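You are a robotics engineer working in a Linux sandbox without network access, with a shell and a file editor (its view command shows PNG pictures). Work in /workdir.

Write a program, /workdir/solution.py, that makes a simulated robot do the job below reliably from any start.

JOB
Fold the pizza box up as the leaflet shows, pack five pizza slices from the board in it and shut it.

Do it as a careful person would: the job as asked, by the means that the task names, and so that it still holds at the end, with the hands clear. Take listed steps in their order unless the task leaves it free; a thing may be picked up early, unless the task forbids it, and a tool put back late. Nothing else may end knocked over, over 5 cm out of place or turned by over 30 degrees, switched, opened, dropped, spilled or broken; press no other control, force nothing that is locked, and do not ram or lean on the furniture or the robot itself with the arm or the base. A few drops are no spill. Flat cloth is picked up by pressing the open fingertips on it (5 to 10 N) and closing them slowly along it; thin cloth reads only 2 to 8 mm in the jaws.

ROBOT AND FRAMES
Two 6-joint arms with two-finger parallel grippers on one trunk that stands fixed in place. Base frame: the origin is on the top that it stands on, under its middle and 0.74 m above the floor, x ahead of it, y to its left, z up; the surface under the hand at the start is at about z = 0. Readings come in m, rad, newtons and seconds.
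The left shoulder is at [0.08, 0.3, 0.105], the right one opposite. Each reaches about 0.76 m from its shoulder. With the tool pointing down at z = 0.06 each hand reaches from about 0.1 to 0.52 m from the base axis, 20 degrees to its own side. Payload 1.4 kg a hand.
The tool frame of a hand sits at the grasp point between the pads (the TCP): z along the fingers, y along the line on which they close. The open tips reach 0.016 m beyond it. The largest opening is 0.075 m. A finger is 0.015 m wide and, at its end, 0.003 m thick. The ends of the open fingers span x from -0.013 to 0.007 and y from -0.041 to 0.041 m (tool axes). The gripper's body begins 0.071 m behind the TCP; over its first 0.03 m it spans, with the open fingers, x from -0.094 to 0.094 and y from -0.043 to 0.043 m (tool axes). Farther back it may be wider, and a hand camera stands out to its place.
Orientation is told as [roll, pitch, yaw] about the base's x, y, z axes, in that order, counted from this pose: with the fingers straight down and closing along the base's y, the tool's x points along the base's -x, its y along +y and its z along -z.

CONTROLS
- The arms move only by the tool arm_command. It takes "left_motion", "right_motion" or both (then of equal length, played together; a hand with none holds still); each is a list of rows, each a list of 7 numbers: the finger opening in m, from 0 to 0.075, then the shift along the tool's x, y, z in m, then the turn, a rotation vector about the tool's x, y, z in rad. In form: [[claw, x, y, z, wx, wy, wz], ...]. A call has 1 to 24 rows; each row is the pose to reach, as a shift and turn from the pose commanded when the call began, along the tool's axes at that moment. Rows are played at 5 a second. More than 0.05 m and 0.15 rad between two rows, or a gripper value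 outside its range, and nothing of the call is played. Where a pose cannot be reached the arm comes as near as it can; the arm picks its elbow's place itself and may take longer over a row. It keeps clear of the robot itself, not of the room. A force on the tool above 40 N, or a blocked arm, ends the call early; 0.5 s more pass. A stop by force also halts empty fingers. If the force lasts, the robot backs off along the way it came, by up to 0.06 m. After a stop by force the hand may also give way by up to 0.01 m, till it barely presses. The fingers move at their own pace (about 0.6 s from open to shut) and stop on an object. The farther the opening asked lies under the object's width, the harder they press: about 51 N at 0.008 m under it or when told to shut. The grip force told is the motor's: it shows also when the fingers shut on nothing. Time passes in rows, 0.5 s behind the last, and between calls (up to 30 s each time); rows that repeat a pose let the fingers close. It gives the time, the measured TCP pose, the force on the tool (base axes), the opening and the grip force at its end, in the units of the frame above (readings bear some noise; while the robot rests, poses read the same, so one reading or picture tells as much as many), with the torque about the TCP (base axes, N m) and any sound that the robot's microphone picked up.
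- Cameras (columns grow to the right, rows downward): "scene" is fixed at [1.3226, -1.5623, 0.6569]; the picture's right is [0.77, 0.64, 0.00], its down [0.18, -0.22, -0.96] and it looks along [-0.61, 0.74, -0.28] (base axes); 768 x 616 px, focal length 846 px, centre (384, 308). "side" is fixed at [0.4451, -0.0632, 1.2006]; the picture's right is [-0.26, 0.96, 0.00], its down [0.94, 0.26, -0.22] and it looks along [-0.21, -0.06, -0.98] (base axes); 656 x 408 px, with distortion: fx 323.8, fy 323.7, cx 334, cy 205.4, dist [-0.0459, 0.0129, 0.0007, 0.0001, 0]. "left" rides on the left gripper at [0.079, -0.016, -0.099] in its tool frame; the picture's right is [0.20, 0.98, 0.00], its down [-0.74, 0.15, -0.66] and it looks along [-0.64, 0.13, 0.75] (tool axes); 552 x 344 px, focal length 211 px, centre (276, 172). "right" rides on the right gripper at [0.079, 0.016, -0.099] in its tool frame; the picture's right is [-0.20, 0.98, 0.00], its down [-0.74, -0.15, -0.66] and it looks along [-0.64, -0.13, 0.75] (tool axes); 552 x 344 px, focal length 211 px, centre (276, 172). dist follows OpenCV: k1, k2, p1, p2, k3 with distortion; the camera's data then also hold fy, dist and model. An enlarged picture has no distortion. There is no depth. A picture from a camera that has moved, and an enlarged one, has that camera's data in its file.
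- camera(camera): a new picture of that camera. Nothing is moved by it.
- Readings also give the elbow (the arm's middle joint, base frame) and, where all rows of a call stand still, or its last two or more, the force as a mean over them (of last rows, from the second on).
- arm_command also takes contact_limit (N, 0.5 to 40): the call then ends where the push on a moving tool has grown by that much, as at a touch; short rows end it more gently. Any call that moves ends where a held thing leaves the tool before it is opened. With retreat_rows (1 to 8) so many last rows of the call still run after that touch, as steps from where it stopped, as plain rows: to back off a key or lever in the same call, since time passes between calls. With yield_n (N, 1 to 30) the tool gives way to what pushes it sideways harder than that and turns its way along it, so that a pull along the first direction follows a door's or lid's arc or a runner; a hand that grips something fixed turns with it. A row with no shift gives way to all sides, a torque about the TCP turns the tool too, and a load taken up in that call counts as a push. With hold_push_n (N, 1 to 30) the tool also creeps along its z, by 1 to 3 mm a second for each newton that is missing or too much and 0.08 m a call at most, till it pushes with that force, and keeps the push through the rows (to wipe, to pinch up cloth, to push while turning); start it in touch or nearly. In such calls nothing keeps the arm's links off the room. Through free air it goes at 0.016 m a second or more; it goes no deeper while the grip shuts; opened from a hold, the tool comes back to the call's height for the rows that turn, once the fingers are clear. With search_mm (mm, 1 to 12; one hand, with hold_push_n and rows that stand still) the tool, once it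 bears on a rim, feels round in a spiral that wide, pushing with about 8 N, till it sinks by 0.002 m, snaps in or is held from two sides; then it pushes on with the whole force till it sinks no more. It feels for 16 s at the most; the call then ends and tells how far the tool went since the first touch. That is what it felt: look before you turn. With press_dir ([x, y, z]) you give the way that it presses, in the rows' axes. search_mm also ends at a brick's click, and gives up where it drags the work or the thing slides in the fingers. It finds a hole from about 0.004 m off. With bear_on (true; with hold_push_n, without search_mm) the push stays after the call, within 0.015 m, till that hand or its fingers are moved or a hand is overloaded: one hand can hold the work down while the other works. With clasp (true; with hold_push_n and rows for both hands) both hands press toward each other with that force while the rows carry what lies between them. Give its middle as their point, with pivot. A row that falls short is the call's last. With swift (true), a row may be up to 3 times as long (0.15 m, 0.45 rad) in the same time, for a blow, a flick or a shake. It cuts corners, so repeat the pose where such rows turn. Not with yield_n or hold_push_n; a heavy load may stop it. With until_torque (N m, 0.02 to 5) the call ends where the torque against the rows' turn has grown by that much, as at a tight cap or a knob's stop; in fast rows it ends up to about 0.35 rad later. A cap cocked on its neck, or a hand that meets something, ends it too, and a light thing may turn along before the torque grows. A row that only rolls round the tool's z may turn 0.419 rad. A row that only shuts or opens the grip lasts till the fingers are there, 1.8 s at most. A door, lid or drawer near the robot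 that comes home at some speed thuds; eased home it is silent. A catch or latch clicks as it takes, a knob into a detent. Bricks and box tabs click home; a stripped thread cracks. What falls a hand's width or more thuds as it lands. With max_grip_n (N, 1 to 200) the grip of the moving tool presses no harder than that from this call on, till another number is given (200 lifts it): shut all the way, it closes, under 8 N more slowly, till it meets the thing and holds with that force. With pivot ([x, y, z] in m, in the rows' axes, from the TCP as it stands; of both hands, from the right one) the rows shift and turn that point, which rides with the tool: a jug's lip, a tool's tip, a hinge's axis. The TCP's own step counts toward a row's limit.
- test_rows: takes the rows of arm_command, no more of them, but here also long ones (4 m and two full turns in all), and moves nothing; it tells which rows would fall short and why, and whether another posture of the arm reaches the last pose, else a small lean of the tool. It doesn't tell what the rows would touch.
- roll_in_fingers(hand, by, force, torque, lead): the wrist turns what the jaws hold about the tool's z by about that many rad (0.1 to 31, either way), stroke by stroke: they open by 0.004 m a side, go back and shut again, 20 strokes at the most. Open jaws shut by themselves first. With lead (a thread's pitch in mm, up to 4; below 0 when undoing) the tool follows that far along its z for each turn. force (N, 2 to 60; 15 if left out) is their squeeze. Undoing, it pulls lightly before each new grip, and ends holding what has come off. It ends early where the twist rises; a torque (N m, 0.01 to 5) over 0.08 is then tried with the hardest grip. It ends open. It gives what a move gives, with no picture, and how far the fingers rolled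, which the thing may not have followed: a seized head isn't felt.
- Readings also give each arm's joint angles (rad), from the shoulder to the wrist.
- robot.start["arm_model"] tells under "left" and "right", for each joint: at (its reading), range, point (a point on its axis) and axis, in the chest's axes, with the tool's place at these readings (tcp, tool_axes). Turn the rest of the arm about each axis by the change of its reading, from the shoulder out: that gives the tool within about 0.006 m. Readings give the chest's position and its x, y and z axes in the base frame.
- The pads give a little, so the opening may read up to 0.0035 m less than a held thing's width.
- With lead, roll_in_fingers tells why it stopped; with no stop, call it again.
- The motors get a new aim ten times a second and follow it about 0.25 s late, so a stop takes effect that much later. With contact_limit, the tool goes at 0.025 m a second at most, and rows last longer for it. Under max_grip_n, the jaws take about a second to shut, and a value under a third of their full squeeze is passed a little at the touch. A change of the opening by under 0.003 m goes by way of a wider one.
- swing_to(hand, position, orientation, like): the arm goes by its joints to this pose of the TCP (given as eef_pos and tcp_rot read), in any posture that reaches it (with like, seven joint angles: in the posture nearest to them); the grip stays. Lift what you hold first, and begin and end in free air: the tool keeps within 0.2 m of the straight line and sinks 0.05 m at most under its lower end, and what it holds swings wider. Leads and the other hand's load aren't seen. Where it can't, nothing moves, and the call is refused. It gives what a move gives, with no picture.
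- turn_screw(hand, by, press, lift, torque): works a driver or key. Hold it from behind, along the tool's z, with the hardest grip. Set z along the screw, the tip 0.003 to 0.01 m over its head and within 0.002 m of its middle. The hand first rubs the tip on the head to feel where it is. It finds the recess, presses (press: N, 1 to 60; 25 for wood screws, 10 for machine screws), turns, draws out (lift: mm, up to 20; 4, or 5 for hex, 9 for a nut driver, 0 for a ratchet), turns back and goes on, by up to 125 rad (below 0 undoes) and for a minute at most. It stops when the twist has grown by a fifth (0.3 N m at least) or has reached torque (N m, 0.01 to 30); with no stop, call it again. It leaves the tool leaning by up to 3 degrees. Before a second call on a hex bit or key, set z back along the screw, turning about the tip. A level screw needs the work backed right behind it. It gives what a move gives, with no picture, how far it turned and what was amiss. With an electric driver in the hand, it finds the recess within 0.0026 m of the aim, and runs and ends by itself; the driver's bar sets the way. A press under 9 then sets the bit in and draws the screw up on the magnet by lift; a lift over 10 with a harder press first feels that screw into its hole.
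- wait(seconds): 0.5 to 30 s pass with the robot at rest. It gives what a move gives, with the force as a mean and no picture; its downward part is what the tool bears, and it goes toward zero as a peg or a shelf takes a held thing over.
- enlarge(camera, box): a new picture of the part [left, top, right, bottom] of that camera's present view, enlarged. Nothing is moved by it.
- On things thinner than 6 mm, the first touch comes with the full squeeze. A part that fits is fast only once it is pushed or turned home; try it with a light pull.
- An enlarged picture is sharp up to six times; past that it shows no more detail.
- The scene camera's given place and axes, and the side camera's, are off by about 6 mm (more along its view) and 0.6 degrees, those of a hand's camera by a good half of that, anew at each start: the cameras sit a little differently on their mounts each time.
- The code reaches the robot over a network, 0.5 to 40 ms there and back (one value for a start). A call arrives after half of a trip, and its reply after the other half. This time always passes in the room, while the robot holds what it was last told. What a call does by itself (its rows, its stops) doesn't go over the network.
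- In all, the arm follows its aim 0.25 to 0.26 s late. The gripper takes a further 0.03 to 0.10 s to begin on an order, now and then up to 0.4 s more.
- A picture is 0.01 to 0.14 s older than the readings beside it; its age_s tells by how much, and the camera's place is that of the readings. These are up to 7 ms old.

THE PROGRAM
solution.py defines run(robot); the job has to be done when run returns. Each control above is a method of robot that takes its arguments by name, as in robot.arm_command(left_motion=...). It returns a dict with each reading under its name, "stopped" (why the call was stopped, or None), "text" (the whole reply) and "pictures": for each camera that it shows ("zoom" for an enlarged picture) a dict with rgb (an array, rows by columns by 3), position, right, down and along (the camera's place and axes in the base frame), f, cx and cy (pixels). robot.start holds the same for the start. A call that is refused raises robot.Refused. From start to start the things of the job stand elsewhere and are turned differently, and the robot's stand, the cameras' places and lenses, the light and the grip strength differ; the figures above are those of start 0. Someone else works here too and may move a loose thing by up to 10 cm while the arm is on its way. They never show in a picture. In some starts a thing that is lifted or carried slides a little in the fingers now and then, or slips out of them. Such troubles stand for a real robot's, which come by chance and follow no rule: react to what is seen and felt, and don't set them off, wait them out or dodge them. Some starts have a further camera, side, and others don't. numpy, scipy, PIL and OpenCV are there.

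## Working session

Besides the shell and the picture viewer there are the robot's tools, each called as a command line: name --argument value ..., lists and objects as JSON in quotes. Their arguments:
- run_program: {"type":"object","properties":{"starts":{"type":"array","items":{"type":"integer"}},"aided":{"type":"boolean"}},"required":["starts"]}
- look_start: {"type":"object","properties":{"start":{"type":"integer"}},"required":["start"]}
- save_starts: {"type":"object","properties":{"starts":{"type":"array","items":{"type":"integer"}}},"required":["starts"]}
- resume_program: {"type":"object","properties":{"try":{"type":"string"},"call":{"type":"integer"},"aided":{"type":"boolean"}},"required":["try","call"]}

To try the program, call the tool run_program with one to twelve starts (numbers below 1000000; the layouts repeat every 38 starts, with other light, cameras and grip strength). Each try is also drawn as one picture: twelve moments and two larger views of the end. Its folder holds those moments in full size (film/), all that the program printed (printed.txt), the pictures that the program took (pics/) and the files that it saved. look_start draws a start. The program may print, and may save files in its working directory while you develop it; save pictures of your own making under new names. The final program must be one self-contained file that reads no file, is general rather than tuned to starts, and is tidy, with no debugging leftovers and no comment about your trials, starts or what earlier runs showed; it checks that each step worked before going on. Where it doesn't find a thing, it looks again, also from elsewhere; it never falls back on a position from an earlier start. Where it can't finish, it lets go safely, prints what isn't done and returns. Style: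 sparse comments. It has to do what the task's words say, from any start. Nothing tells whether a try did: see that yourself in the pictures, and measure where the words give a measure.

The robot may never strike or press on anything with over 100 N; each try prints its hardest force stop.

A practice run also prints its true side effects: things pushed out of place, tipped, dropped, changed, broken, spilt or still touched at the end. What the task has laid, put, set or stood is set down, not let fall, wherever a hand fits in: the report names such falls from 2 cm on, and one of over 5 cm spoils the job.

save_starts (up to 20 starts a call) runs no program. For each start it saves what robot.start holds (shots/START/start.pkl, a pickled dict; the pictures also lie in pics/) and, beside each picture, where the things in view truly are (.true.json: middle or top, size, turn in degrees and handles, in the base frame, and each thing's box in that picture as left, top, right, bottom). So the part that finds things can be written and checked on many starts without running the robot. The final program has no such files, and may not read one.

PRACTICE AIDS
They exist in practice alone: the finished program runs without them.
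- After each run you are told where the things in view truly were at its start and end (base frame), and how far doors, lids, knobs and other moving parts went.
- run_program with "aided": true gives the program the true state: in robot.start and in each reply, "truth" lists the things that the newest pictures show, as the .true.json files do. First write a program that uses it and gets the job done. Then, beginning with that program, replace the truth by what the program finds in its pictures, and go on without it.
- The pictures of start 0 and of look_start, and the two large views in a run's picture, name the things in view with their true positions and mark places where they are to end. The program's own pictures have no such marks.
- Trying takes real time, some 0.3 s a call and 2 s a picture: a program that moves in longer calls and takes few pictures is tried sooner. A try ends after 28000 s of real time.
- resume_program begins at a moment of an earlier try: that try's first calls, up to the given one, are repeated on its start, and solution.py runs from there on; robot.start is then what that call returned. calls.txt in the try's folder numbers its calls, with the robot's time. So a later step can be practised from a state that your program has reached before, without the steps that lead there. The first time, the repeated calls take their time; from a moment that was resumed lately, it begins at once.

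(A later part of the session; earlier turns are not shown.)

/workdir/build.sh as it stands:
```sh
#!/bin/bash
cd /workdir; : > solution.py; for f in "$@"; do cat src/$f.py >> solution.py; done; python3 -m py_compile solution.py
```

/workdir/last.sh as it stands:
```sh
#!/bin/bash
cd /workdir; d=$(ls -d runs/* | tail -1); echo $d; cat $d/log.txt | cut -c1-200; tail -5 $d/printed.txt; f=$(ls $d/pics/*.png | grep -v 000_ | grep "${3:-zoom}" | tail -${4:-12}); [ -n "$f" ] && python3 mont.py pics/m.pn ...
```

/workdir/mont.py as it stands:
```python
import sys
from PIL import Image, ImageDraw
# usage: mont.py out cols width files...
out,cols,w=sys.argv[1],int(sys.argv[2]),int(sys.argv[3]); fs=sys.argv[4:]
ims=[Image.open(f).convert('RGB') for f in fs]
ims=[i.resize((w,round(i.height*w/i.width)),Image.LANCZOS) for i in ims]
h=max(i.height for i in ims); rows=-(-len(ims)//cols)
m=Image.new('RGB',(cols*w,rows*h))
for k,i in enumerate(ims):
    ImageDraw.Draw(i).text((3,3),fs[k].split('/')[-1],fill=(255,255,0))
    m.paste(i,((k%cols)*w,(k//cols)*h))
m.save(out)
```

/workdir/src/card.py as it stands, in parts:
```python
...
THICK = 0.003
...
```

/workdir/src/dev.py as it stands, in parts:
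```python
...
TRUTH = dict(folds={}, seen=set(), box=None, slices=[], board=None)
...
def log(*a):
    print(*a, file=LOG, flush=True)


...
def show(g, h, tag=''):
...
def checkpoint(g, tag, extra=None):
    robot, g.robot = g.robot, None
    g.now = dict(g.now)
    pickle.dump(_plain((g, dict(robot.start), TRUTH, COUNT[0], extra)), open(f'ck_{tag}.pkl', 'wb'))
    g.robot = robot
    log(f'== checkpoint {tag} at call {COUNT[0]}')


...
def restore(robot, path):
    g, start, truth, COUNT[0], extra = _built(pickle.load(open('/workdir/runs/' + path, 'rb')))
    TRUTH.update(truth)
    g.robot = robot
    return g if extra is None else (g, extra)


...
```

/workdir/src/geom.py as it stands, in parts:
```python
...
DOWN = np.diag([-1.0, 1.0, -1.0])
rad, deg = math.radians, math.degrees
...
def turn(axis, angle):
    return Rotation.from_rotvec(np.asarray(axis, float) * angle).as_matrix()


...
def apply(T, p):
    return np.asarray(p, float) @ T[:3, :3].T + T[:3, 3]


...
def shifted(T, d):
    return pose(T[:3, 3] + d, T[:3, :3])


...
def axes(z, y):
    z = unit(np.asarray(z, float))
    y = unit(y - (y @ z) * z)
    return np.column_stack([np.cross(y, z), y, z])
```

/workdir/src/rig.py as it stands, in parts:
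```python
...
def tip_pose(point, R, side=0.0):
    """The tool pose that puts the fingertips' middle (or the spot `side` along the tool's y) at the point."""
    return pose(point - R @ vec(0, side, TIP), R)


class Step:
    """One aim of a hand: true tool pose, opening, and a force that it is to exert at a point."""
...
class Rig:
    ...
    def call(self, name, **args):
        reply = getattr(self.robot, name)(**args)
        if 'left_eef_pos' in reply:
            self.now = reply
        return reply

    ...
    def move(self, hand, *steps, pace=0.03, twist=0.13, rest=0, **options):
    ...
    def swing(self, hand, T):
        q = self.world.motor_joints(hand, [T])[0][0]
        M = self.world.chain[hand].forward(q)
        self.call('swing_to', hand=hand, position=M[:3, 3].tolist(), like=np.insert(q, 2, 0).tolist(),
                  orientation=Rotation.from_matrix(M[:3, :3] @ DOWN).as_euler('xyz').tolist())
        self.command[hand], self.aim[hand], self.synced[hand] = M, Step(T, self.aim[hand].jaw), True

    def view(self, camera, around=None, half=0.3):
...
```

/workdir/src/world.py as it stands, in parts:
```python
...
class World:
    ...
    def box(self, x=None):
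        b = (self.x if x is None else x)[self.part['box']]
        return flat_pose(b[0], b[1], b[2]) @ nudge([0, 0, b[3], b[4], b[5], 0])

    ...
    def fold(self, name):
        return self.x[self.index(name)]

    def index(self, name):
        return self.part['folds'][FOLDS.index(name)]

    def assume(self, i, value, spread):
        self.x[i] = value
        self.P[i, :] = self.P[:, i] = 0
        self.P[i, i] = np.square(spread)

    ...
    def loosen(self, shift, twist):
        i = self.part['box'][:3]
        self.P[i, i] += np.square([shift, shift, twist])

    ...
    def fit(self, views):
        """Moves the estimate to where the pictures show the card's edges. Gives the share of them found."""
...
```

run_program --starts '[1]' --aided true

```text
start 1: the program ran to its end; ended at 51 s after 47 calls; force stops 1, the hardest at 40 N; side effects: none; picture: runs/011_start1/film.png
truly, at the start (base frame, m): pizza box middle [0.298, -0.133, 0.002], turned 91.0 degrees; pizza slice middle [0.358, 0.288, 0.022], turned 102.0 degrees; pizza box inside top [0.297, -0.133, 0.003], turned 91.0 degrees; pizza slice middle [0.39, 0.138, 0.022], turned 103.0 degrees; pizza slice middle [0.227, 0.217, 0.022], turned 104.0 degrees; pizza slice middle [0.241, 0.136, 0.022], turned 97.0 degrees; pizza slice middle [0.377, 0.214, 0.022], turned 99.0 degrees; pizza box left front ear middle [0.405, -0.283, 0.002], turned to -0.0 degrees (shut 90.0, open 0.0); pizza box left side middle [0.3, -0.284, 0.002], turned to 0.0 degrees (shut 90.0, open 0.0); board middle [0.303, 0.199, 0.006], turned 101.0 degrees; pizza box front wall middle [0.402, -0.132, 0.002], turned to -0.0 degrees (shut 90.0, open 0.0); pizza box wall top middle [0.43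, -0.132, 0.002], turned to -0.0 degrees (shut 90.0, open 0.0); pizza box inner wall middle [0.457, -0.132, 0.002], turned to -0.0 degrees (shut 90.0, open 0.0); pizza box left back ear middle [0.197, -0.285, 0.002], turned to 0.0 degrees (shut 90.0, open 0.0); pizza box back wall middle [0.195, -0.134, 0.002], turned to -0.0 degrees (shut 90.0, open 0.0); pizza box right front ear middle [0.402, 0.019, 0.002], turned to -0.0 degrees (shut 90.0, open 0.0)
truly, at the end (base frame, m): pizza box middle [0.295, -0.122, 0.002], turned 92.0 degrees; pizza slice middle [0.358, 0.288, 0.022], turned 102.0 degrees; pizza box inside top [0.293, -0.122, 0.003], turned 92.0 degrees; pizza slice middle [0.39, 0.138, 0.022], turned 103.0 degrees; pizza slice middle [0.227, 0.217, 0.022], turned 104.0 degrees; pizza slice middle [0.241, 0.136, 0.022], turned 97.0 degrees; pizza slice middle [0.377, 0.214, 0.022], turned 99.0 degrees; pizza box left side middle [0.3, -0.271, 0.01], turned to 20.3 degrees (shut 90.0, open 0.0); pizza box left front ear middle [0.405, -0.267, 0.01], turned to 0.0 degrees (shut 90.0, open 0.0); pizza box left back ear middle [0.197, -0.275, 0.01], turned to 0.1 degrees (shut 90.0, open 0.0); board middle [0.303, 0.199, 0.006], turned 101.0 degrees; pizza box front wall middle [0.399, -0.118, 0.002], turned to 0.1 degrees (shut 90.0, open 0.0); pizza box back wall middle [0.191, -0.125, 0.002], turned to 0.0 degrees (shut 90.0, open 0.0); pizza box wall top middle [0.427, -0.117, 0.002], turned to -0.0 degrees (shut 90.0, open 0.0); pizza box left lid wing middle [0.095, -0.269, 0.002], turned to 0.1 degrees (shut 90.0, open 0.0); pizza box inner wall middle [0.454, -0.116, 0.002], turned to -0.0 degrees (shut 90.0, open 0.0)
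truly, parts that move: pizza box left front ear turns from 90 (shut) to 0 (open) degrees: -0 at the start, -0 to -0 on the way, 0 at the end; pizza box left side turns from 90 (shut) to 0 (open) degrees: 0 at the start, 0 to 49.2 on the way, 20.3 at the end; pizza box front wall turns from 90 (shut) to 0 (open) degrees: -0 at the start, -0 to 0.3 on the way, 0.1 at the end; pizza box wall top turns from 90 (shut) to 0 (open) degrees: -0 at the start, -0 to -0 on the way, -0 at the end; pizza box inner wall turns from 90 (shut) to 0 (open) degrees: -0 at the start, -0 to -0 on the way, -0 at the end; pizza box left back ear turns from 90 (shut) to 0 (open) degrees: 0 at the start, 0 to 0.1 on the way, 0.1 at the end; pizza box back wall turns from 90 (shut) to 0 (open) degrees: -0 at the start, -0 to 0.1 on the way, 0 at the end; pizza box right front ear turns from 90 (shut) to 0 (open) degrees: -0 at the start, -0 to -0 on the way, -0 at the end
```

```bash
cd /workdir; ./last.sh 2 500 | tail -n +12
```

```text
== checkpoint cal at call 33
hover r tips=[  -1.7 -109.3   13.4][  -1.2 -179.2   11. ] rerr=[-0.   0.1  0.4] F=[-0.8, -1.2, 1.2] g=0 box=[0.298, -0.133, 0.002] 91 t0 
down r tips=[   3.8 -110.2    1.7][   4.1 -180.2   -0.7] rerr=[-0.  -0.7  0.2] F=[0.0, 1.2, 0.3] g=0 box=[0.298, -0.133, 0.002] 91 t0 
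press r tips=[   4.4 -111.6   -0.6][   4.3 -181.6   -2.5] rerr=[-0.4 -0.6 -0.1] F=[-1.5, 0.0, 26.7] g=0 box=[0.298, -0.133, 0.002] 91 t0 
   stopped: stopped in row 2 (right hand): the force on the tool passed its limit at 40 N (the readings are from after the
shut r tips=[   4.2 -111.4    1. ][   4.1 -178.2   -1.4] rerr=[0. 0. 0.] F=[-1.0, 0.3, 4.5] g=1 box=[0.298, -0.134, 0.002] 91 t0 
roll r tips=[   4.  -111.1   -1.8][   4.2 -164.2   21.4] rerr=[ 0.4 -0.1  0.2] F=[0.9, -1.3, 29.7] g=13 box=[0.298, -0.133, 0.002] 91 t0 side-=34
wait r tips=[   4.7 -124.4    0.2][   4.8 -165.3   20.3] rerr=[-2.1 -0.7  0.4] F=[1.5, -0.5, 24.0] g=16 box=[0.298, -0.133, 0.002] 91 t0 side-=30
roll r tips=[   4.3 -118.9   -0.5][   4.9 -150.2   31.4] rerr=[-0.6  0.2  0.8] F=[-2.0, -9.7, 20.7] g=16 box=[0.295, -0.13, 0.002] 92 t0 side-=49
open r tips=[   4.5 -116.3    1.3][   5.  -166.8   55.3] rerr=[-1.9 -0.4  0.9] F=[-1.5, -5.3, 8.5] g=0 box=[0.296, -0.126, 0.002] 92 t0 side-=20
off r tips=[   3.8 -114.9   80.4][   2.2 -184.5  108.3] rerr=[-1.9 -0.8 -1. ] F=[-1.2, 0.1, -0.8] g=0 box=[0.295, -0.122, 0.002] 92 t0 side-=20
```

View /workdir/pics/m.png

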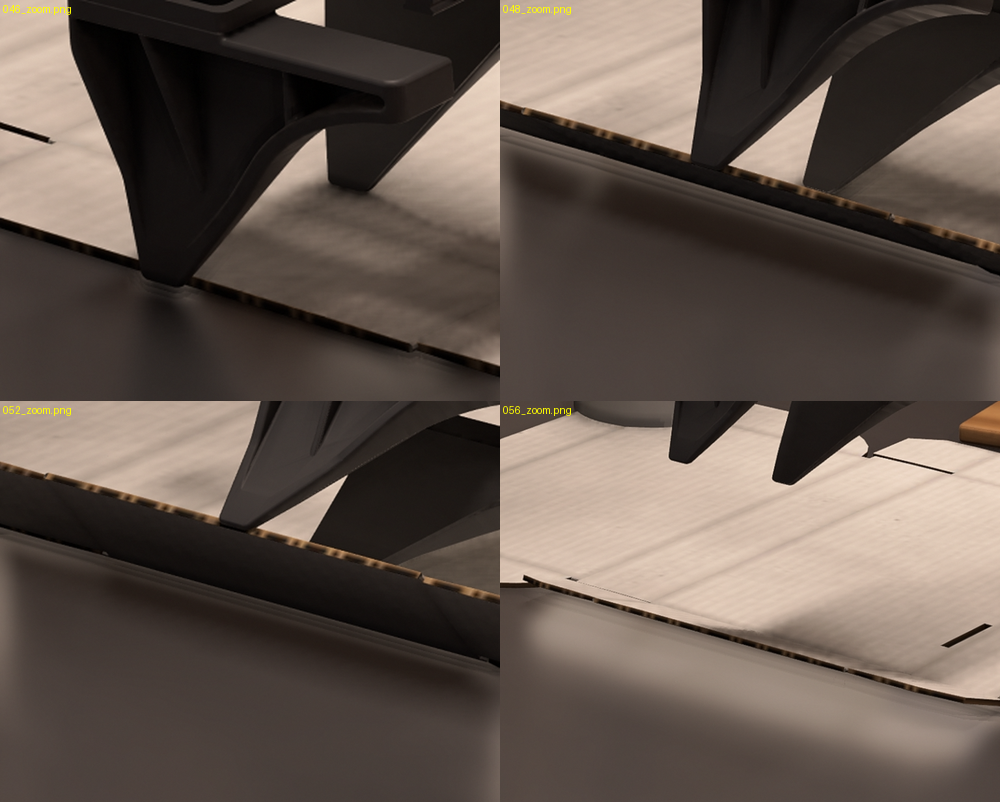

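```bash
cd /workdir; cat > src/e6.py <<'E'


def pry(g, h, H, out, L, a, flip, top, N=18, grip=12, dz=0.0013):
    along = np.cross(Z, out)
    R0 = axes(-Z, flip * out)
    A = H - a * out + THICK * Z
    span = L + a
    def at(phi, w, lift=0.0, force=0, jaw=None):
        R = turn(along, -phi) @ R0
        return Step(tip_pose(A + (lift + dz) * Z, R, -flip * w / 2), w if jaw is None else jaw, -force * Z, A)
    w0 = min(0.075, span + 0.005)
    phi0 = -math.asin(THICK / w0) + 0.005
    g.swing(h, at(phi0, w0, 0.06).T)
    g.move(h, at(phi0, w0, 0.008), rest=1)
    g.move(h, at(phi0, w0, 0, 6), pace=0.004, rest=1); show(g, h, 'down')
    g.move(h, at(phi0, span, 0, 8, 0), pace=0.002, rest=2, max_grip_n=6); show(g, h, 'shut')
    width = lambda phi: a * math.cos(phi) + math.sqrt(L * L - (a * math.sin(phi)) ** 2)
    g.move(h, at(phi0, span, 0, N, 0), *[at(rad(p), width(rad(p)), 0, N, 0) for p in np.arange(3, top + 1, 7)], max_grip_n=grip); show(g, h, 'roll')
    g.move(h, at(rad(top), width(rad(top)), 0, 3, 0.075), rest=1); show(g, h, 'open')
    g.move(h, at(rad(top), 0.075, 0.01), at(rad(10), 0.075, 0.07)); show(g, h, 'off')


def run(robot):
    g = restore(robot, '011_start1/ck_cal.pkl')
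    w = g.world
    B = w.box(); U, V = B[:3, 0], B[:3, 1]
    h = 'right'
    pry(g, h, apply(B, (0, -0.1265, 0)), -V, 0.0492, 0.016, -1, 52)
    w.loosen(0.01, 0.03); w.assume(w.index('side-'), rad(TRUTH['folds']['side-']), 0.1)
    log('fit', w.fit([g.view(h)]), w.x[:3] * [1e3, 1e3, 57.3], deg(w.fold('side-')))
    checkpoint(g, 'pried')
    B = w.box(); U, V = B[:3, 0], B[:3, 1]
    H, out, flip = apply(B, (0, -0.1265, 0.0015)), -V, -1
    along = np.cross(Z, out)
    def at(psi, w, up=0.0, force=0, jaw=None, side=0.0):
        R = turn(along, -rad(psi)) @ axes(-Z, flip * out)
        return Step(tip_pose(H - up * R[:, 2], R, flip * side), w if jaw is None else jaw, -force * Z, H)
    g.move(h, at(0, 0.06, 0.03, side=-0.025), at(0, 0.06, 0.003, side=-0.025), pace=0.015); show(g, h, 'straddle')
    g.move(h, at(0, 0.06, 0.003, 4, side=-0.025), at(0, 0.04, 0.003, 4, side=-0.018), at(0, 0.02, 0.003, 4, side=-0.008), at(0, 0.0, 0.003, 4), pace=0.003, rest=3, max_grip_n=40); show(g, h, 'closed')
    g.view('scene', H, 0.1)
    for psi in (10, 20, 30, 35):
        g.move(h, at(psi, 0, 0.005, 2)); show(g, h, f'psi{psi}')
        log('     torque', g.now[h + '_torque'])
    g.view('scene', H, 0.1)
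    g.move(h, at(5, 0, 0.005, 2)); show(g, h, f'back')
    g.move(h, at(5, 0.03, 0.005), at(5, 0.03, 0.08)); show(g, h, f'off')
    g.view('scene', H, 0.15)
    g.call('wait', seconds=30); show(g, h, 'wait')
    g.call('wait', seconds=30); show(g, h, 'wait')
    checkpoint(g, 'side')
E
./build.sh geom kin card body world rig dbg dev e6; sed -n 32,34p runs/011_start1/calls.txt
```

```text
32 30.9 s camera
33 32.4 s swing_to
34 34.0 s swing_to
```

resume_program --try "011_start1" --call 33 --aided true

```text
start 1: the program ran to its end; ended at 119 s after 21 calls; force stops 0; side effects: none; picture: runs/012_start1/film.png
truly, at the start (base frame, m): pizza box middle [0.298, -0.133, 0.002], turned 91.0 degrees; pizza slice middle [0.358, 0.288, 0.022], turned 102.0 degrees; pizza box inside top [0.297, -0.133, 0.003], turned 91.0 degrees; pizza slice middle [0.39, 0.138, 0.022], turned 103.0 degrees; pizza slice middle [0.227, 0.217, 0.022], turned 104.0 degrees; pizza slice middle [0.241, 0.136, 0.022], turned 97.0 degrees; pizza slice middle [0.377, 0.214, 0.022], turned 99.0 degrees; pizza box left front ear middle [0.405, -0.283, 0.002], turned to -0.0 degrees (shut 90.0, open 0.0); pizza box left side middle [0.3, -0.284, 0.002], turned to 0.0 degrees (shut 90.0, open 0.0); board middle [0.303, 0.199, 0.006], turned 101.0 degrees; pizza box front wall middle [0.402, -0.132, 0.002], turned to -0.0 degrees (shut 90.0, open 0.0); pizza box wall top middle [0.43, -0.132, 0.002], turned to -0.0 degrees (shut 90.0, open 0.0); pizza box inner wall middle [0.457, -0.132, 0.002], turned to -0.0 degrees (shut 90.0, open 0.0); pizza box left back ear middle [0.197, -0.285, 0.002], turned to 0.0 degrees (shut 90.0, open 0.0); pizza box back wall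 middle [0.195, -0.134, 0.002], turned to -0.0 degrees (shut 90.0, open 0.0); pizza box right front ear middle [0.402, 0.019, 0.002], turned to -0.0 degrees (shut 90.0, open 0.0)
truly, at the end (base frame, m): pizza box middle [0.289, -0.1, 0.002], turned 98.0 degrees; pizza slice middle [0.358, 0.291, 0.022], turned 101.0 degrees; pizza box inside top [0.288, -0.101, 0.003], turned 98.0 degrees; pizza slice middle [0.387, 0.14, 0.022], turned 102.0 degrees; pizza slice middle [0.226, 0.222, 0.022], turned 103.0 degrees; pizza slice middle [0.239, 0.14, 0.022], turned 96.0 degrees; pizza slice middle [0.376, 0.216, 0.022], turned 98.0 degrees; pizza box left side middle [0.31, -0.246, 0.015], turned to 31.7 degrees (shut 90.0, open 0.0); pizza box left back ear middle [0.208, -0.261, 0.014], turned to -0.0 degrees (shut 90.0, open 0.0); pizza box left front ear middle [0.414, -0.232, 0.014], turned to -0.2 degrees (shut 90.0, open 0.0); board middle [0.302, 0.203, 0.006], turned 100.0 degrees; pizza box back wall middle [0.187, -0.115, 0.002], turned to -0.0 degrees (shut 90.0, open 0.0); pizza box front wall middle [0.392, -0.086, 0.002], turned to -0.0 degrees (shut 90.0, open 0.0); pizza box wall top middle [0.42, -0.082, 0.002], turned to -0.0 degrees (shut 90.0, open 0.0); pizza box left lid wing middle [0.106, -0.269, 0.002], turned to -0.1 degrees (shut 90.0, open 0.0); pizza box inner wall middle [0.447, -0.078, 0.002], turned to -0.0 degrees (shut 90.0, open 0.0)
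truly, parts that move: pizza box left front ear turns from 90 (shut) to 0 (open) degrees: -0 at the start, -0.2 to -0 on the way, -0.2 at the end; pizza box left side turns from 90 (shut) to 0 (open) degrees: 0 at the start, 0 to 68.7 on the way, 31.7 at the end; pizza box front wall turns from 90 (shut) to 0 (open) degrees: -0 at the start, -0 to 0.5 on the way, -0 at the end; pizza box wall top turns from 90 (shut) to 0 (open) degrees: -0 at the start, -0 to -0 on the way, -0 at the end; pizza box inner wall turns from 90 (shut) to 0 (open) degrees: -0 at the start, -0 to -0 on the way, -0 at the end; pizza box left back ear turns from 90 (shut) to 0 (open) degrees: 0 at the start, 0 to 0.1 on the way, -0 at the end; pizza box back wall turns from 90 (shut) to 0 (open) degrees: -0 at the start, -0 to 0.1 on the way, -0 at the end; pizza box right front ear turns from 90 (shut) to 0 (open) degrees: -0 at the start, -0 to -0 on the way, -0 at the end
```

```bash
cd /workdir; ./last.sh 3 450
```

```text
runs/012_start1
down r tips=[   3.3 -111.1    1.3][   3.6 -180.9   -0.9] rerr=[-0.3 -0.7  0.3] F=[-0.5, 0.2, 0.6] g=0 box=[0.298, -0.133, 0.002] 91 t0 
shut r tips=[   3.9 -122.8    1.3][   4.  -171.8    0.4] rerr=[-1.1 -0.9  0.1] F=[-2.5, 0.0, 5.4] g=2 box=[0.298, -0.13, 0.002] 91 t0 side-=2
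roll r tips=[   5.1 -113.1    0.8][   5.6 -140.9   35. ] rerr=[ 1.2 -0.2  1.2] F=[0.0, -6.5, 15.0] g=10 box=[0.294, -0.123, 0.002] 93 t0 side-=54
open r tips=[   3.3 -112.6    3. ][   5.1 -155.8   63.7] rerr=[-2.5  0.2  2.1] F=[3.3, -0.3, 4.5] g=0 box=[0.293, -0.121, 0.002] 93 t0 side-=22
off r tips=[   0.6 -115.5   72.4][  -0.8 -188.7   87.8] rerr=[-1.9 -0.2 -1.1] F=[0.1, 0.1, 0.1] g=0 box=[0.293, -0.121, 0.002] 93 t0 side-=22
fit 0.5706766902713061 [ 296.4 -113.9    3.9] 21.377717807599822
== checkpoint pried at call 41
straddle r tips=[  -0.9 -123.     5.2][  -1.1 -183.3    5.6] rerr=[-0.4 -0.  -0.2] F=[1.0, 0.0, 0.3] g=0 box=[0.293, -0.121, 0.002] 93 t0 side-=22
closed r tips=[   0.7 -130.2    8.3][   1.6 -159.5   10.6] rerr=[-4.4 -0.7  1.9] F=[3.2, -9.4, 22.4] g=31 box=[0.287, -0.113, 0.002] 95 t0 side-=34
psi10 r tips=[   0.5 -125.6   10.7][   1.7 -153.5   17.3] rerr=[-3.2 -0.5  2.4] F=[4.8, -4.3, 20.9] g=32 box=[0.285, -0.109, 0.002] 96 t0 side-=44
     torque [0.55, -0.05, -0.05]
psi20 r tips=[   0.1 -123.8   11.7][   1.  -150.1   22.7] rerr=[-2.7  0.1  1.9] F=[3.7, -0.8, 23.7] g=30 box=[0.285, -0.109, 0.002] 96 t0 side-=53
     torque [0.66, -0.14, -0.17]
psi30 r tips=[  -1.4 -123.1   12.1][  -0.5 -146.9   27.7] rerr=[-3.3  0.3  1.7] F=[2.3, 3.1, 25.4] g=31 box=[0.285, -0.109, 0.002] 96 t0 side-=64
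     torque [0.72, -0.53, -0.22]
psi35 r tips=[  -1.6 -122.2   12.1][  -0.9 -144.8   29.8] rerr=[-3.1  0.3  1.5] F=[1.5, 6.3, 26.6] g=30 box=[0.285, -0.109, 0.002] 96 t0 side-=69
     torque [0.77, -0.72, -0.15]
back r tips=[  -1.2 -130.6   11.6][  -0.6 -157.1   16.1] rerr=[-4.6 -0.4  1.3] F=[1.6, -4.6, 20.4] g=30 box=[0.284, -0.112, 0.002] 95 t0 side-=42
off r tips=[   4.5 -105.8   76.2][   4.7 -135.3   79.1] rerr=[-0.5 -1.2  0.5] F=[-0.2, -0.2, -1.8] g=0 box=[0.289, -0.1, 0.002] 98 t0 side-=32
wait r tips=[   0.1 -104.8   78.7][   0.2 -134.3   81.5] rerr=[-0.3 -0.3  0.2] F=[1.0, -0.8, 0.3] g=0 box=[0.289, -0.1, 0.002] 98 t0 side-=32
wait r tips=[  -0.1 -104.5   79. ][  -0.  -134.1   81.7] rerr=[-0.2 -0.3  0.2] F=[0.8, -1.4, 0.1] g=0 box=[0.289, -0.1, 0.002] 98 t0 side-=32
== checkpoint side at call 54
```

View /workdir/pics/m.png

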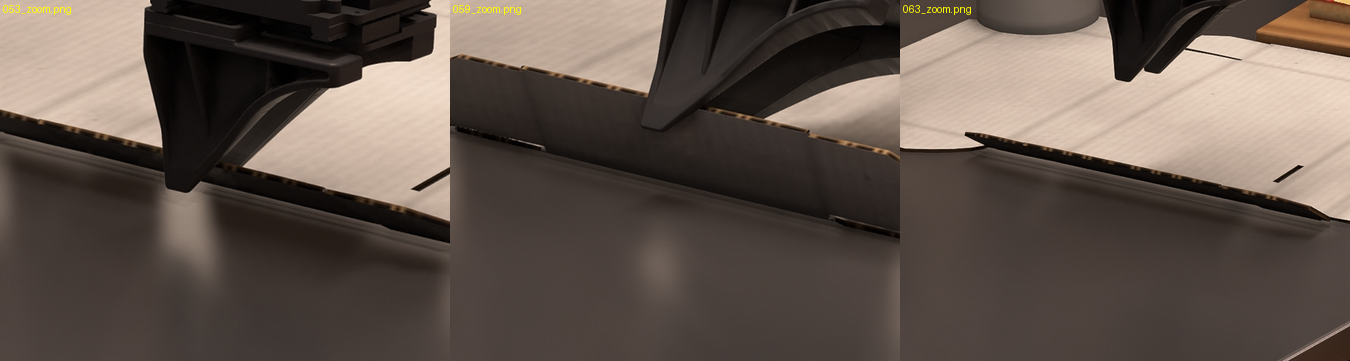

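```bash
cd /workdir; cat > src/e7.py <<'E'


def outward(g, h, p, lean=0, roll=0, side=0):
    d = p[:2] - g.world.chain[h].base
    return turn(Z, math.atan2(d[1], d[0])) @ turn(Y, -rad(lean)) @ turn(X, rad(side)) @ turn(Z, rad(roll)) @ DOWN


def refit(g, hands):
    w = g.world
    w.loosen(0.015, 0.06)
    for k, v in TRUTH['folds'].items():
        w.assume(w.index(k), rad(v), 0.03 if abs(v) > 1 else 0)
    log('fit', w.fit([g.view(h) for h in hands]), w.x[:3] * [1e3, 1e3, 57.3])


def run(robot):
    g = restore(robot, '012_start1/ck_side.pkl')
    w = g.world
    w.x[:3] = 0.292, -0.096, rad(8.3)
    refit(g, ['right'])
    B = w.box(); U, V = B[:3, 0], B[:3, 1]
    p = apply(B, (0, 0.0, THICK))
    R = outward(g, 'left', p, 35, 0)
    g.swing('left', tip_pose(p + 0.08 * Z, R))
    g.move('left', Step(tip_pose(p + 0.008 * Z, R), 0.075), rest=2)
    g.move('left', Step(tip_pose(p, R), 0.075, -20 * Z), pace=0.004, rest=1); show(g, 'left', 'hold')
    h = 'right'
    H, out = apply(B, (0, -0.1265, 0.0015)), -V
    R = axes(-Z, -out)
    def at(phi, off=0.0):
        phi = rad(phi)
        d = math.cos(phi) * out + math.sin(phi) * Z
        n = math.sin(phi) * out - math.cos(phi) * Z
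        if phi < math.pi / 2:
            tip = H + 0.0492 * d + 0.0015 * n - 0.012 * Z + (0.005 + off) * out
        else:
            tip = H + 0.037 * d + (0.0015 + off) * n + 0.003 * out
        return Step(tip_pose(tip, R), 0)
    g.move(h, shifted(at(32, 0.01).T, 0.06 * Z)); g.move(h, at(32, 0.01), rest=2); show(g, h, 'ready')
    now = 32
    for top in (90, 120, 150, 180):
        for phi in range(now + 15, top + 15, 15):
            phi = min(phi, top)
            g.move(h, at(phi - 8), at(phi), rest=1); show(g, h, f'at{phi}')
        g.view('scene', H, 0.12)
        now = int(0.5 * (top - 15)) - 10
        g.move(h, *[at(p) for p in range(top, now, -10)], at(now, 0.012), rest=1); show(g, h, f'back')
    g.move(h, shifted(g.aim[h].T, 0.05 * Z + 0.02 * out)); show(g, h, 'off')
    g.view('scene', H, 0.15)
    checkpoint(g, 'side')
E
./build.sh geom kin card body world rig dbg dev e7; tail -2 runs/012_start1/calls.txt
```

```text
53 88.3 s wait
54 118.8 s wait
```

resume_program --try "012_start1" --call 54 --aided true

```text
start 1: the program ran to its end; ended at 169 s after 44 calls; force stops 0; side effects: pizza box is still touched; picture: runs/013_start1/film.png
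truly, at the start (base frame, m): pizza box middle [0.298, -0.133, 0.002], turned 91.0 degrees; pizza slice middle [0.358, 0.288, 0.022], turned 102.0 degrees; pizza box inside top [0.297, -0.133, 0.003], turned 91.0 degrees; pizza slice middle [0.39, 0.138, 0.022], turned 103.0 degrees; pizza slice middle [0.227, 0.217, 0.022], turned 104.0 degrees; pizza slice middle [0.241, 0.136, 0.022], turned 97.0 degrees; pizza slice middle [0.377, 0.214, 0.022], turned 99.0 degrees; pizza box left front ear middle [0.405, -0.283, 0.002], turned to -0.0 degrees (shut 90.0, open 0.0); pizza box left side middle [0.3, -0.284, 0.002], turned to 0.0 degrees (shut 90.0, open 0.0); board middle [0.303, 0.199, 0.006], turned 101.0 degrees; pizza box front wall middle [0.402, -0.132, 0.002], turned to -0.0 degrees (shut 90.0, open 0.0); pizza box wall top middle [0.43, -0.132, 0.002], turned to -0.0 degrees (shut 90.0, open 0.0); pizza box inner wall middle [0.457, -0.132, 0.002], turned to -0.0 degrees (shut 90.0, open 0.0); pizza box left back ear middle [0.197, -0.285, 0.002], turned to 0.0 degrees (shut 90.0, open 0.0); pizza box back wall middle [0.195, -0.134, 0.002], turned to -0.0 degrees (shut 90.0, open 0.0); pizza box right front ear middle [0.402, 0.019, 0.002], turned to -0.0 degrees (shut 90.0, open 0.0)
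truly, at the end (base frame, m): pizza box middle [0.297, -0.133, 0.002], turned 91.0 degrees; pizza slice middle [0.358, 0.288, 0.022], turned 102.0 degrees; pizza box inside top [0.296, -0.133, 0.003], turned 91.0 degrees; pizza slice middle [0.39, 0.138, 0.022], turned 103.0 degrees; pizza slice middle [0.227, 0.217, 0.022], turned 104.0 degrees; pizza slice middle [0.241, 0.136, 0.022], turned 97.0 degrees; pizza slice middle [0.377, 0.214, 0.022], turned 99.0 degrees; pizza box back wall middle [0.193, -0.134, 0.002], turned to 0.1 degrees (shut 90.0, open 0.0); pizza box left side middle [0.299, -0.284, 0.002], turned to 2.2 degrees (shut 90.0, open 0.0); pizza box front wall middle [0.401, -0.132, 0.002], turned to 0.0 degrees (shut 90.0, open 0.0); pizza box right side middle [0.296, 0.018, 0.002], turned to 0.1 degrees (shut 90.0, open 0.0); pizza box wall top middle [0.429, -0.132, 0.002], turned to -0.0 degrees (shut 90.0, open 0.0); pizza box left front ear middle [0.404, -0.283, 0.002], turned to -0.0 degrees (shut 90.0, open 0.0); pizza box left back ear middle [0.195, -0.285, 0.002], turned to 0.0 degrees (shut 90.0, open 0.0); pizza box right back ear middle [0.192, 0.017, 0.002], turned to 0.1 degrees (shut 90.0, open 0.0); pizza box inner wall middle [0.456, -0.131, 0.002], turned to -0.0 degrees (shut 90.0, open 0.0)
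truly, parts that move: pizza box left front ear turns from 90 (shut) to 0 (open) degrees: -0 at the start, -0 to -0 on the way, -0 at the end; pizza box left side turns from 90 (shut) to 0 (open) degrees: 0 at the start, 0 to 2.2 on the way, 2.2 at the end; pizza box front wall turns from 90 (shut) to 0 (open) degrees: -0 at the start, -0 to -0 on the way, 0 at the end; pizza box wall top turns from 90 (shut) to 0 (open) degrees: -0 at the start, -0 to -0 on the way, -0 at the end; pizza box inner wall turns from 90 (shut) to 0 (open) degrees: -0 at the start, -0 to -0 on the way, -0 at the end; pizza box left back ear turns from 90 (shut) to 0 (open) degrees: 0 at the start, 0 to 0 on the way, 0 at the end; pizza box back wall turns from 90 (shut) to 0 (open) degrees: -0 at the start, -0 to 0.1 on the way, 0.1 at the end; pizza box right front ear turns from 90 (shut) to 0 (open) degrees: -0 at the start, -0 to -0 on the way, -0 at the end
```

```bash
cd /workdir; ./last.sh 3 450
```

```text
runs/013_start1
fit 0.6109169092381763 [ 299.5 -124.6    0.6]
hold l tips=[26.  29.2 -7.3][-39.7  -6.8  -7. ] rerr=[ 2.7  1.7 -0.1] F=[-4.4, 1.2, 33.3] g=0 box=[0.297, -0.133, 0.002] 91 t0 side-=2
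ready r tips=[  -1.8 -185.7   14.4] rerr=[-0.4  0.2 -0.3] F=[-0.6, 0.3, 1.4] g=33 box=[0.297, -0.133, 0.002] 91 t0 side-=2
at47 r tips=[  -0.4 -168.    21.8] rerr=[-0.3 -0.2  0.6] F=[0.5, -0.9, -1.2] g=34 box=[0.297, -0.133, 0.002] 91 t0 side-=2
at62 r tips=[   1.2 -158.1   30.3] rerr=[-0.3 -0.1  0.5] F=[-0.2, -0.8, -0.1] g=33 box=[0.297, -0.133, 0.002] 91 t0 side-=2
at77 r tips=[   0.7 -145.6   36. ] rerr=[-0.2  0.   0.6] F=[-0.5, 0.4, -1.2] g=33 box=[0.297, -0.133, 0.002] 91 t0 side-=2
at90 r tips=[   1.2 -132.6   38.3] rerr=[-0.  -0.5  0.5] F=[-1.5, 0.0, -1.0] g=33 box=[0.297, -0.133, 0.002] 91 t0 side-=2
back r tips=[  -1.1 -188.4   11.5] rerr=[-0.2  0.3 -0.4] F=[-1.2, -0.2, 1.3] g=34 box=[0.297, -0.133, 0.002] 91 t0 side-=2
at42 r tips=[   1.1 -171.6   19.1] rerr=[-0.1 -0.   0.5] F=[-0.1, -0.3, -1.1] g=33 box=[0.297, -0.133, 0.002] 91 t0 side-=2
at57 r tips=[   1.5 -160.9   28.8] rerr=[-0.1 -0.   0.5] F=[0.0, 1.0, -1.0] g=33 box=[0.297, -0.133, 0.002] 91 t0 side-=2
at72 r tips=[   1.3 -149.8   33.5] rerr=[-0.1  0.1  0.5] F=[0.3, -0.1, -1.8] g=33 box=[0.297, -0.133, 0.002] 91 t0 side-=2
at87 r tips=[   1.9 -136.4   37.6] rerr=[-0.1 -0.3  0.5] F=[-1.6, 0.0, -1.1] g=33 box=[0.297, -0.133, 0.002] 91 t0 side-=2
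at102 r tips=[   1.3 -123.6   37.8] rerr=[-0.  -0.4  0.3] F=[-1.3, -0.9, -0.4] g=33 box=[0.297, -0.133, 0.002] 91 t0 side-=2
at117 r tips=[  -0.3 -115.3   35.1] rerr=[-0.1  0.1  0.3] F=[-0.5, 0.1, 1.1] g=33 box=[0.297, -0.133, 0.002] 91 t0 side-=2
at120 r tips=[  -0.6 -113.8   35.3] rerr=[-0.1 -0.   0.3] F=[-1.8, -0.6, 0.4] g=33 box=[0.297, -0.133, 0.002] 91 t0 side-=2
back r tips=[  -0.7 -180.1   21.8] rerr=[-0.1  0.1 -0.5] F=[-1.3, 1.5, 0.7] g=33 box=[0.297, -0.133, 0.002] 91 t0 side-=2
at57 r tips=[   2.6 -160.1   28.7] rerr=[-0.1 -0.2  0.4] F=[-0.3, -0.2, -1.2] g=34 box=[0.297, -0.133, 0.002] 91 t0 side-=2
at72 r tips=[   0.9 -149.    34. ] rerr=[-0.2 -0.1  0.3] F=[-0.4, 0.5, -1.0] g=33 box=[0.297, -0.133, 0.002] 91 t0 side-=2
at87 r tips=[   1.5 -136.8   36.6] rerr=[-0.1 -0.3  0.3] F=[-2.7, -0.7, -1.8] g=33 box=[0.297, -0.133, 0.002] 91 t0 side-=2
at102 r tips=[   1.6 -124.    37.3] rerr=[ 0.  -0.3  0.4] F=[-2.8, -1.1, -0.8] g=33 box=[0.297, -0.133, 0.002] 91 t0 side-=2
at117 r tips=[  -0.3 -115.4   35.4] rerr=[-0.1  0.1  0.3] F=[-1.2, -0.1, 0.1] g=33 box=[0.297, -0.133, 0.002] 91 t0 side-=2
at132 r tips=[   0.8 -107.4   30.8] rerr=[-0.1  0.   0.4] F=[0.3, -0.6, 0.9] g=33 box=[0.297, -0.133, 0.002] 91 t0 side-=2
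at147 r tips=[  -0.2 -101.5   23.9] rerr=[-0.1  0.   0.4] F=[-0.1, -0.7, 1.2] g=33 box=[0.297, -0.133, 0.002] 91 t0 side-=2
at150 r tips=[   0.5 -100.1   22.4] rerr=[-0.1 -0.   0.4] F=[-0.1, -0.1, 1.2] g=33 box=[0.297, -0.133, 0.002] 91 t0 side-=2
back r tips=[   0.6 -171.7   30.9] rerr=[-0.  -0.  -0.4] F=[0.3, 1.0, 0.7] g=33 box=[0.297, -0.133, 0.002] 91 t0 side-=2
at72 r tips=[   2.6 -149.2   34.5] rerr=[-0.1 -0.5  0.5] F=[-1.4, -0.6, -1.0] g=34 box=[0.297, -0.133, 0.002] 91 t0 side-=2
at87 r tips=[   3.1 -136.3   38.8] rerr=[ 0.  -0.4  0.5] F=[-2.1, -1.6, -0.6] g=33 box=[0.297, -0.133, 0.002] 91 t0 side-=2
at102 r tips=[   2.9 -125.3   38. ] rerr=[ 0.  -0.3  0.5] F=[-2.3, -1.3, 0.3] g=33 box=[0.297, -0.133, 0.002] 91 t0 side-=2
at117 r tips=[   0.8 -115.4   36.2] rerr=[-0.  -0.2  0.4] F=[0.1, 0.0, 1.4] g=33 box=[0.297, -0.133, 0.002] 91 t0 side-=2
at132 r tips=[   1.3 -107.2   31.3] rerr=[-0.1 -0.1  0.4] F=[-0.5, 0.1, 0.2] g=33 box=[0.297, -0.133, 0.002] 91 t0 side-=2
at147 r tips=[   0.7 -100.4   23.9] rerr=[-0.   0.   0.4] F=[0.0, -0.7, 1.0] g=33 box=[0.297, -0.133, 0.002] 91 t0 side-=2
at162 r tips=[  0.4 -96.5  16.1] rerr=[-0.  -0.   0.4] F=[0.5, -0.7, 0.8] g=34 box=[0.297, -0.133, 0.002] 91 t0 side-=2
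at177 r tips=[  0.5 -94.4   6.1] rerr=[-0.   0.   0.4] F=[-0.1, -0.5, 1.3] g=33 box=[0.297, -0.133, 0.002] 91 t0 side-=2
at180 r tips=[  0.7 -93.3   4.5] rerr=[-0.   0.   0.4] F=[0.1, -1.0, 0.4] g=33 box=[0.297, -0.133, 0.002] 91 t0 side-=2
back r tips=[   2.1 -159.6   35.2] rerr=[-0.  -0.1 -0.5] F=[2.4, 0.3, 0.2] g=33 box=[0.297, -0.133, 0.002] 91 t0 side-=2
off r tips=[   7.2 -180.5   83.3] rerr=[-0.1 -1.2 -0.7] F=[0.2, 1.0, -0.2] g=33 box=[0.297, -0.133, 0.002] 91 t0 side-=2
== checkpoint side at call 98
```

View /workdir/pics/m.png

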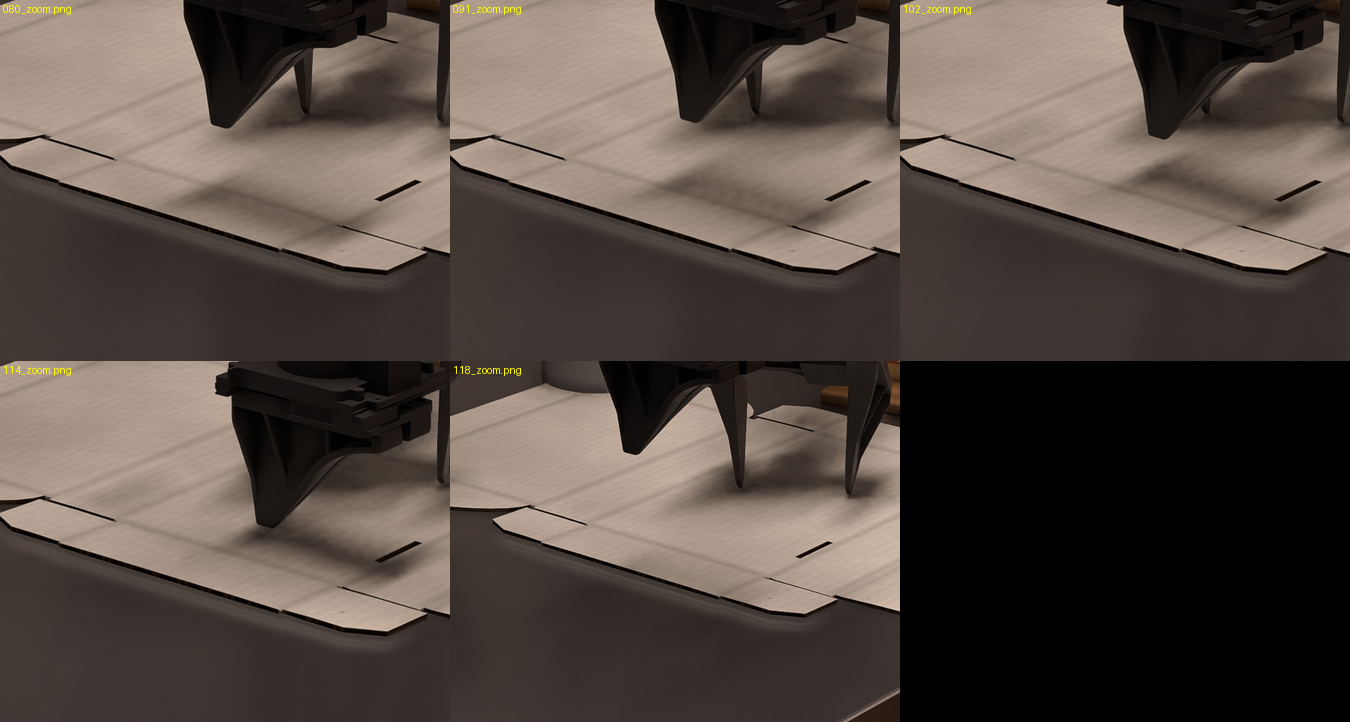

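```bash
cd /workdir; cat > src/e8.py <<'E'


def outward(g, h, p, lean=0, roll=0, side=0):
    d = p[:2] - g.world.chain[h].base
    return turn(Z, math.atan2(d[1], d[0])) @ turn(Y, -rad(lean)) @ turn(X, rad(side)) @ turn(Z, rad(roll)) @ DOWN


def touch(g, h, p, R, jaw, want=4):
    """Returns the height correction at which the tip presses with about `want`."""
    dz = 0.0
    g.move(h, Step(tip_pose(p + 0.008 * Z, R), jaw), rest=1)
    for k in range(5):
        g.move(h, Step(tip_pose(p + dz * Z, R), jaw, -want * Z), pace=0.004, rest=1); show(g, h, 'touch')
        f = g.now[h + '_force'][2]
        if abs(f - want) < 2 and f > 2.5:
            break
        dz += np.clip((f - want) / 3000, -0.002, 0.003)
    return dz


def run(robot):
    g = restore(robot, '011_start1/ck_cal.pkl')
    w = g.world
    B = w.box(); U, V = B[:3, 0], B[:3, 1]
    p = apply(B, (0, 0.05, THICK + 0.002))
    R = outward(g, 'left', p, 20, 0)
    g.swing('left', tip_pose(p + 0.08 * Z, R))
    g.move('left', Step(tip_pose(p + 0.008 * Z, R), 0.075), rest=2)
    g.move('left', Step(tip_pose(p, R), 0.075, -18 * Z), pace=0.004, rest=1); show(g, 'left', 'hold')
    h = 'right'
    H, out = apply(B, (0, -0.1265, 0.0015)), -V
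    R = turn(np.cross(Z, out), rad(12)) @ axes(-Z, -out)
    E = apply(B, (0, -0.1757, 0))
    g.swing(h, tip_pose(E + 0.012 * out + 0.06 * Z, R))
    dz = touch(g, h, E + 0.009 * out + 0.0006 * Z, R, 0)
    def at(phi, off=0.0, pre=0.0, deep=0.012):
        phi = rad(phi)
        d = math.cos(phi) * out + math.sin(phi) * Z
        n = math.sin(phi) * out - math.cos(phi) * Z
        if phi < math.pi / 2:
            tip = H + 0.0492 * d + 0.0015 * n - deep * Z + (0.003 + off) * out
        else:
            tip = H + 0.037 * d + (0.0015 + off) * n + 0.003 * out
        return Step(tip_pose(tip + (dz + 0.0006) * Z, R), 0, -pre * d - min(phi, 1) * 3 * n * (pre > 0))
    s = at(0, 0, 9, 0); s.wrench[2] -= 1.5
    g.move(h, at(0, 0, 0, 0), s, pace=0.003, rest=1); show(g, h, 'preload')
    g.move(h, *[at(p, 0, 9, 0) for p in (4, 10, 20, 30)]); show(g, h, 'lift')
    g.move(h, at(45, 0, 7, 0), at(60, 0, 4, 0.002), at(75, 0, 1, 0.008)); show(g, h, 'lift')
    g.view('scene', H, 0.12)
    now = 75
    for top in (90, 120, 150, 180):
        g.move(h, *[at(p) for p in range(now, top, 10)], at(top), rest=2); show(g, h, f'at{top}')
        g.move(h, at(top + 8), rest=2); show(g, h, f'at{top}')
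        g.view('scene', H, 0.12)
        now = int(0.5 * (top - 15)) - 10
        g.move(h, *[at(p) for p in range(top, now, -10)], at(now, 0.012), rest=1); show(g, h, f'back')
    g.move(h, shifted(g.aim[h].T, 0.05 * Z + 0.02 * out)); show(g, h, 'off')
    g.view('scene', H, 0.15)
    checkpoint(g, 'side')
E
./build.sh geom kin card body world rig dbg dev e8
```

```text
(no output)
```

resume_program --try "011_start1" --call 33 --aided true

```text
start 1: the program ran to its end; ended at 77 s after 32 calls; force stops 0; side effects: pizza box is still touched; picture: runs/014_start1/film.png
truly, at the start (base frame, m): pizza box middle [0.298, -0.133, 0.002], turned 91.0 degrees; pizza slice middle [0.358, 0.288, 0.022], turned 102.0 degrees; pizza box inside top [0.297, -0.133, 0.003], turned 91.0 degrees; pizza slice middle [0.39, 0.138, 0.022], turned 103.0 degrees; pizza slice middle [0.227, 0.217, 0.022], turned 104.0 degrees; pizza slice middle [0.241, 0.136, 0.022], turned 97.0 degrees; pizza slice middle [0.377, 0.214, 0.022], turned 99.0 degrees; pizza box left front ear middle [0.405, -0.283, 0.002], turned to -0.0 degrees (shut 90.0, open 0.0); pizza box left side middle [0.3, -0.284, 0.002], turned to 0.0 degrees (shut 90.0, open 0.0); board middle [0.303, 0.199, 0.006], turned 101.0 degrees; pizza box front wall middle [0.402, -0.132, 0.002], turned to -0.0 degrees (shut 90.0, open 0.0); pizza box wall top middle [0.43, -0.132, 0.002], turned to -0.0 degrees (shut 90.0, open 0.0); pizza box inner wall middle [0.457, -0.132, 0.002], turned to -0.0 degrees (shut 90.0, open 0.0); pizza box left back ear middle [0.197, -0.285, 0.002], turned to 0.0 degrees (shut 90.0, open 0.0); pizza box back wall middle [0.195, -0.134, 0.002], turned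 to -0.0 degrees (shut 90.0, open 0.0); pizza box right front ear middle [0.402, 0.019, 0.002], turned to -0.0 degrees (shut 90.0, open 0.0)
truly, at the end (base frame, m): pizza box middle [0.298, -0.133, 0.002], turned 91.0 degrees; pizza slice middle [0.358, 0.288, 0.022], turned 102.0 degrees; pizza box inside top [0.297, -0.133, 0.003], turned 91.0 degrees; pizza slice middle [0.39, 0.138, 0.022], turned 103.0 degrees; pizza slice middle [0.227, 0.217, 0.022], turned 104.0 degrees; pizza slice middle [0.241, 0.136, 0.022], turned 97.0 degrees; pizza slice middle [0.377, 0.214, 0.022], turned 99.0 degrees; pizza box right side middle [0.297, 0.018, 0.002], turned to 0.1 degrees (shut 90.0, open 0.0); pizza box left side middle [0.3, -0.284, 0.002], turned to 0.4 degrees (shut 90.0, open 0.0); pizza box back wall middle [0.195, -0.134, 0.002], turned to 0.1 degrees (shut 90.0, open 0.0); pizza box front wall middle [0.402, -0.132, 0.002], turned to 0.0 degrees (shut 90.0, open 0.0); pizza box right back ear middle [0.194, 0.017, 0.002], turned to 0.1 degrees (shut 90.0, open 0.0); pizza box left front ear middle [0.405, -0.283, 0.002], turned to -0.0 degrees (shut 90.0, open 0.0); pizza box right front ear middle [0.402, 0.019, 0.002], turned to 0.0 degrees (shut 90.0, open 0.0); pizza box left back ear middle [0.197, -0.285, 0.002], turned to 0.0 degrees (shut 90.0, open 0.0); pizza box wall top middle [0.43, -0.132, 0.002], turned to -0.0 degrees (shut 90.0, open 0.0)
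truly, parts that move: pizza box left front ear turns from 90 (shut) to 0 (open) degrees: -0 at the start, -0 to -0 on the way, -0 at the end; pizza box left side turns from 90 (shut) to 0 (open) degrees: 0 at the start, 0 to 0.5 on the way, 0.4 at the end; pizza box front wall turns from 90 (shut) to 0 (open) degrees: -0 at the start, -0 to -0 on the way, 0 at the end; pizza box wall top turns from 90 (shut) to 0 (open) degrees: -0 at the start, -0 to -0 on the way, -0 at the end; pizza box inner wall turns from 90 (shut) to 0 (open) degrees: -0 at the start, -0 to -0 on the way, -0 at the end; pizza box left back ear turns from 90 (shut) to 0 (open) degrees: 0 at the start, 0 to 0 on the way, 0 at the end; pizza box back wall turns from 90 (shut) to 0 (open) degrees: -0 at the start, -0 to 0.1 on the way, 0.1 at the end; pizza box right front ear turns from 90 (shut) to 0 (open) degrees: -0 at the start, -0 to -0 on the way, 0 at the end
```

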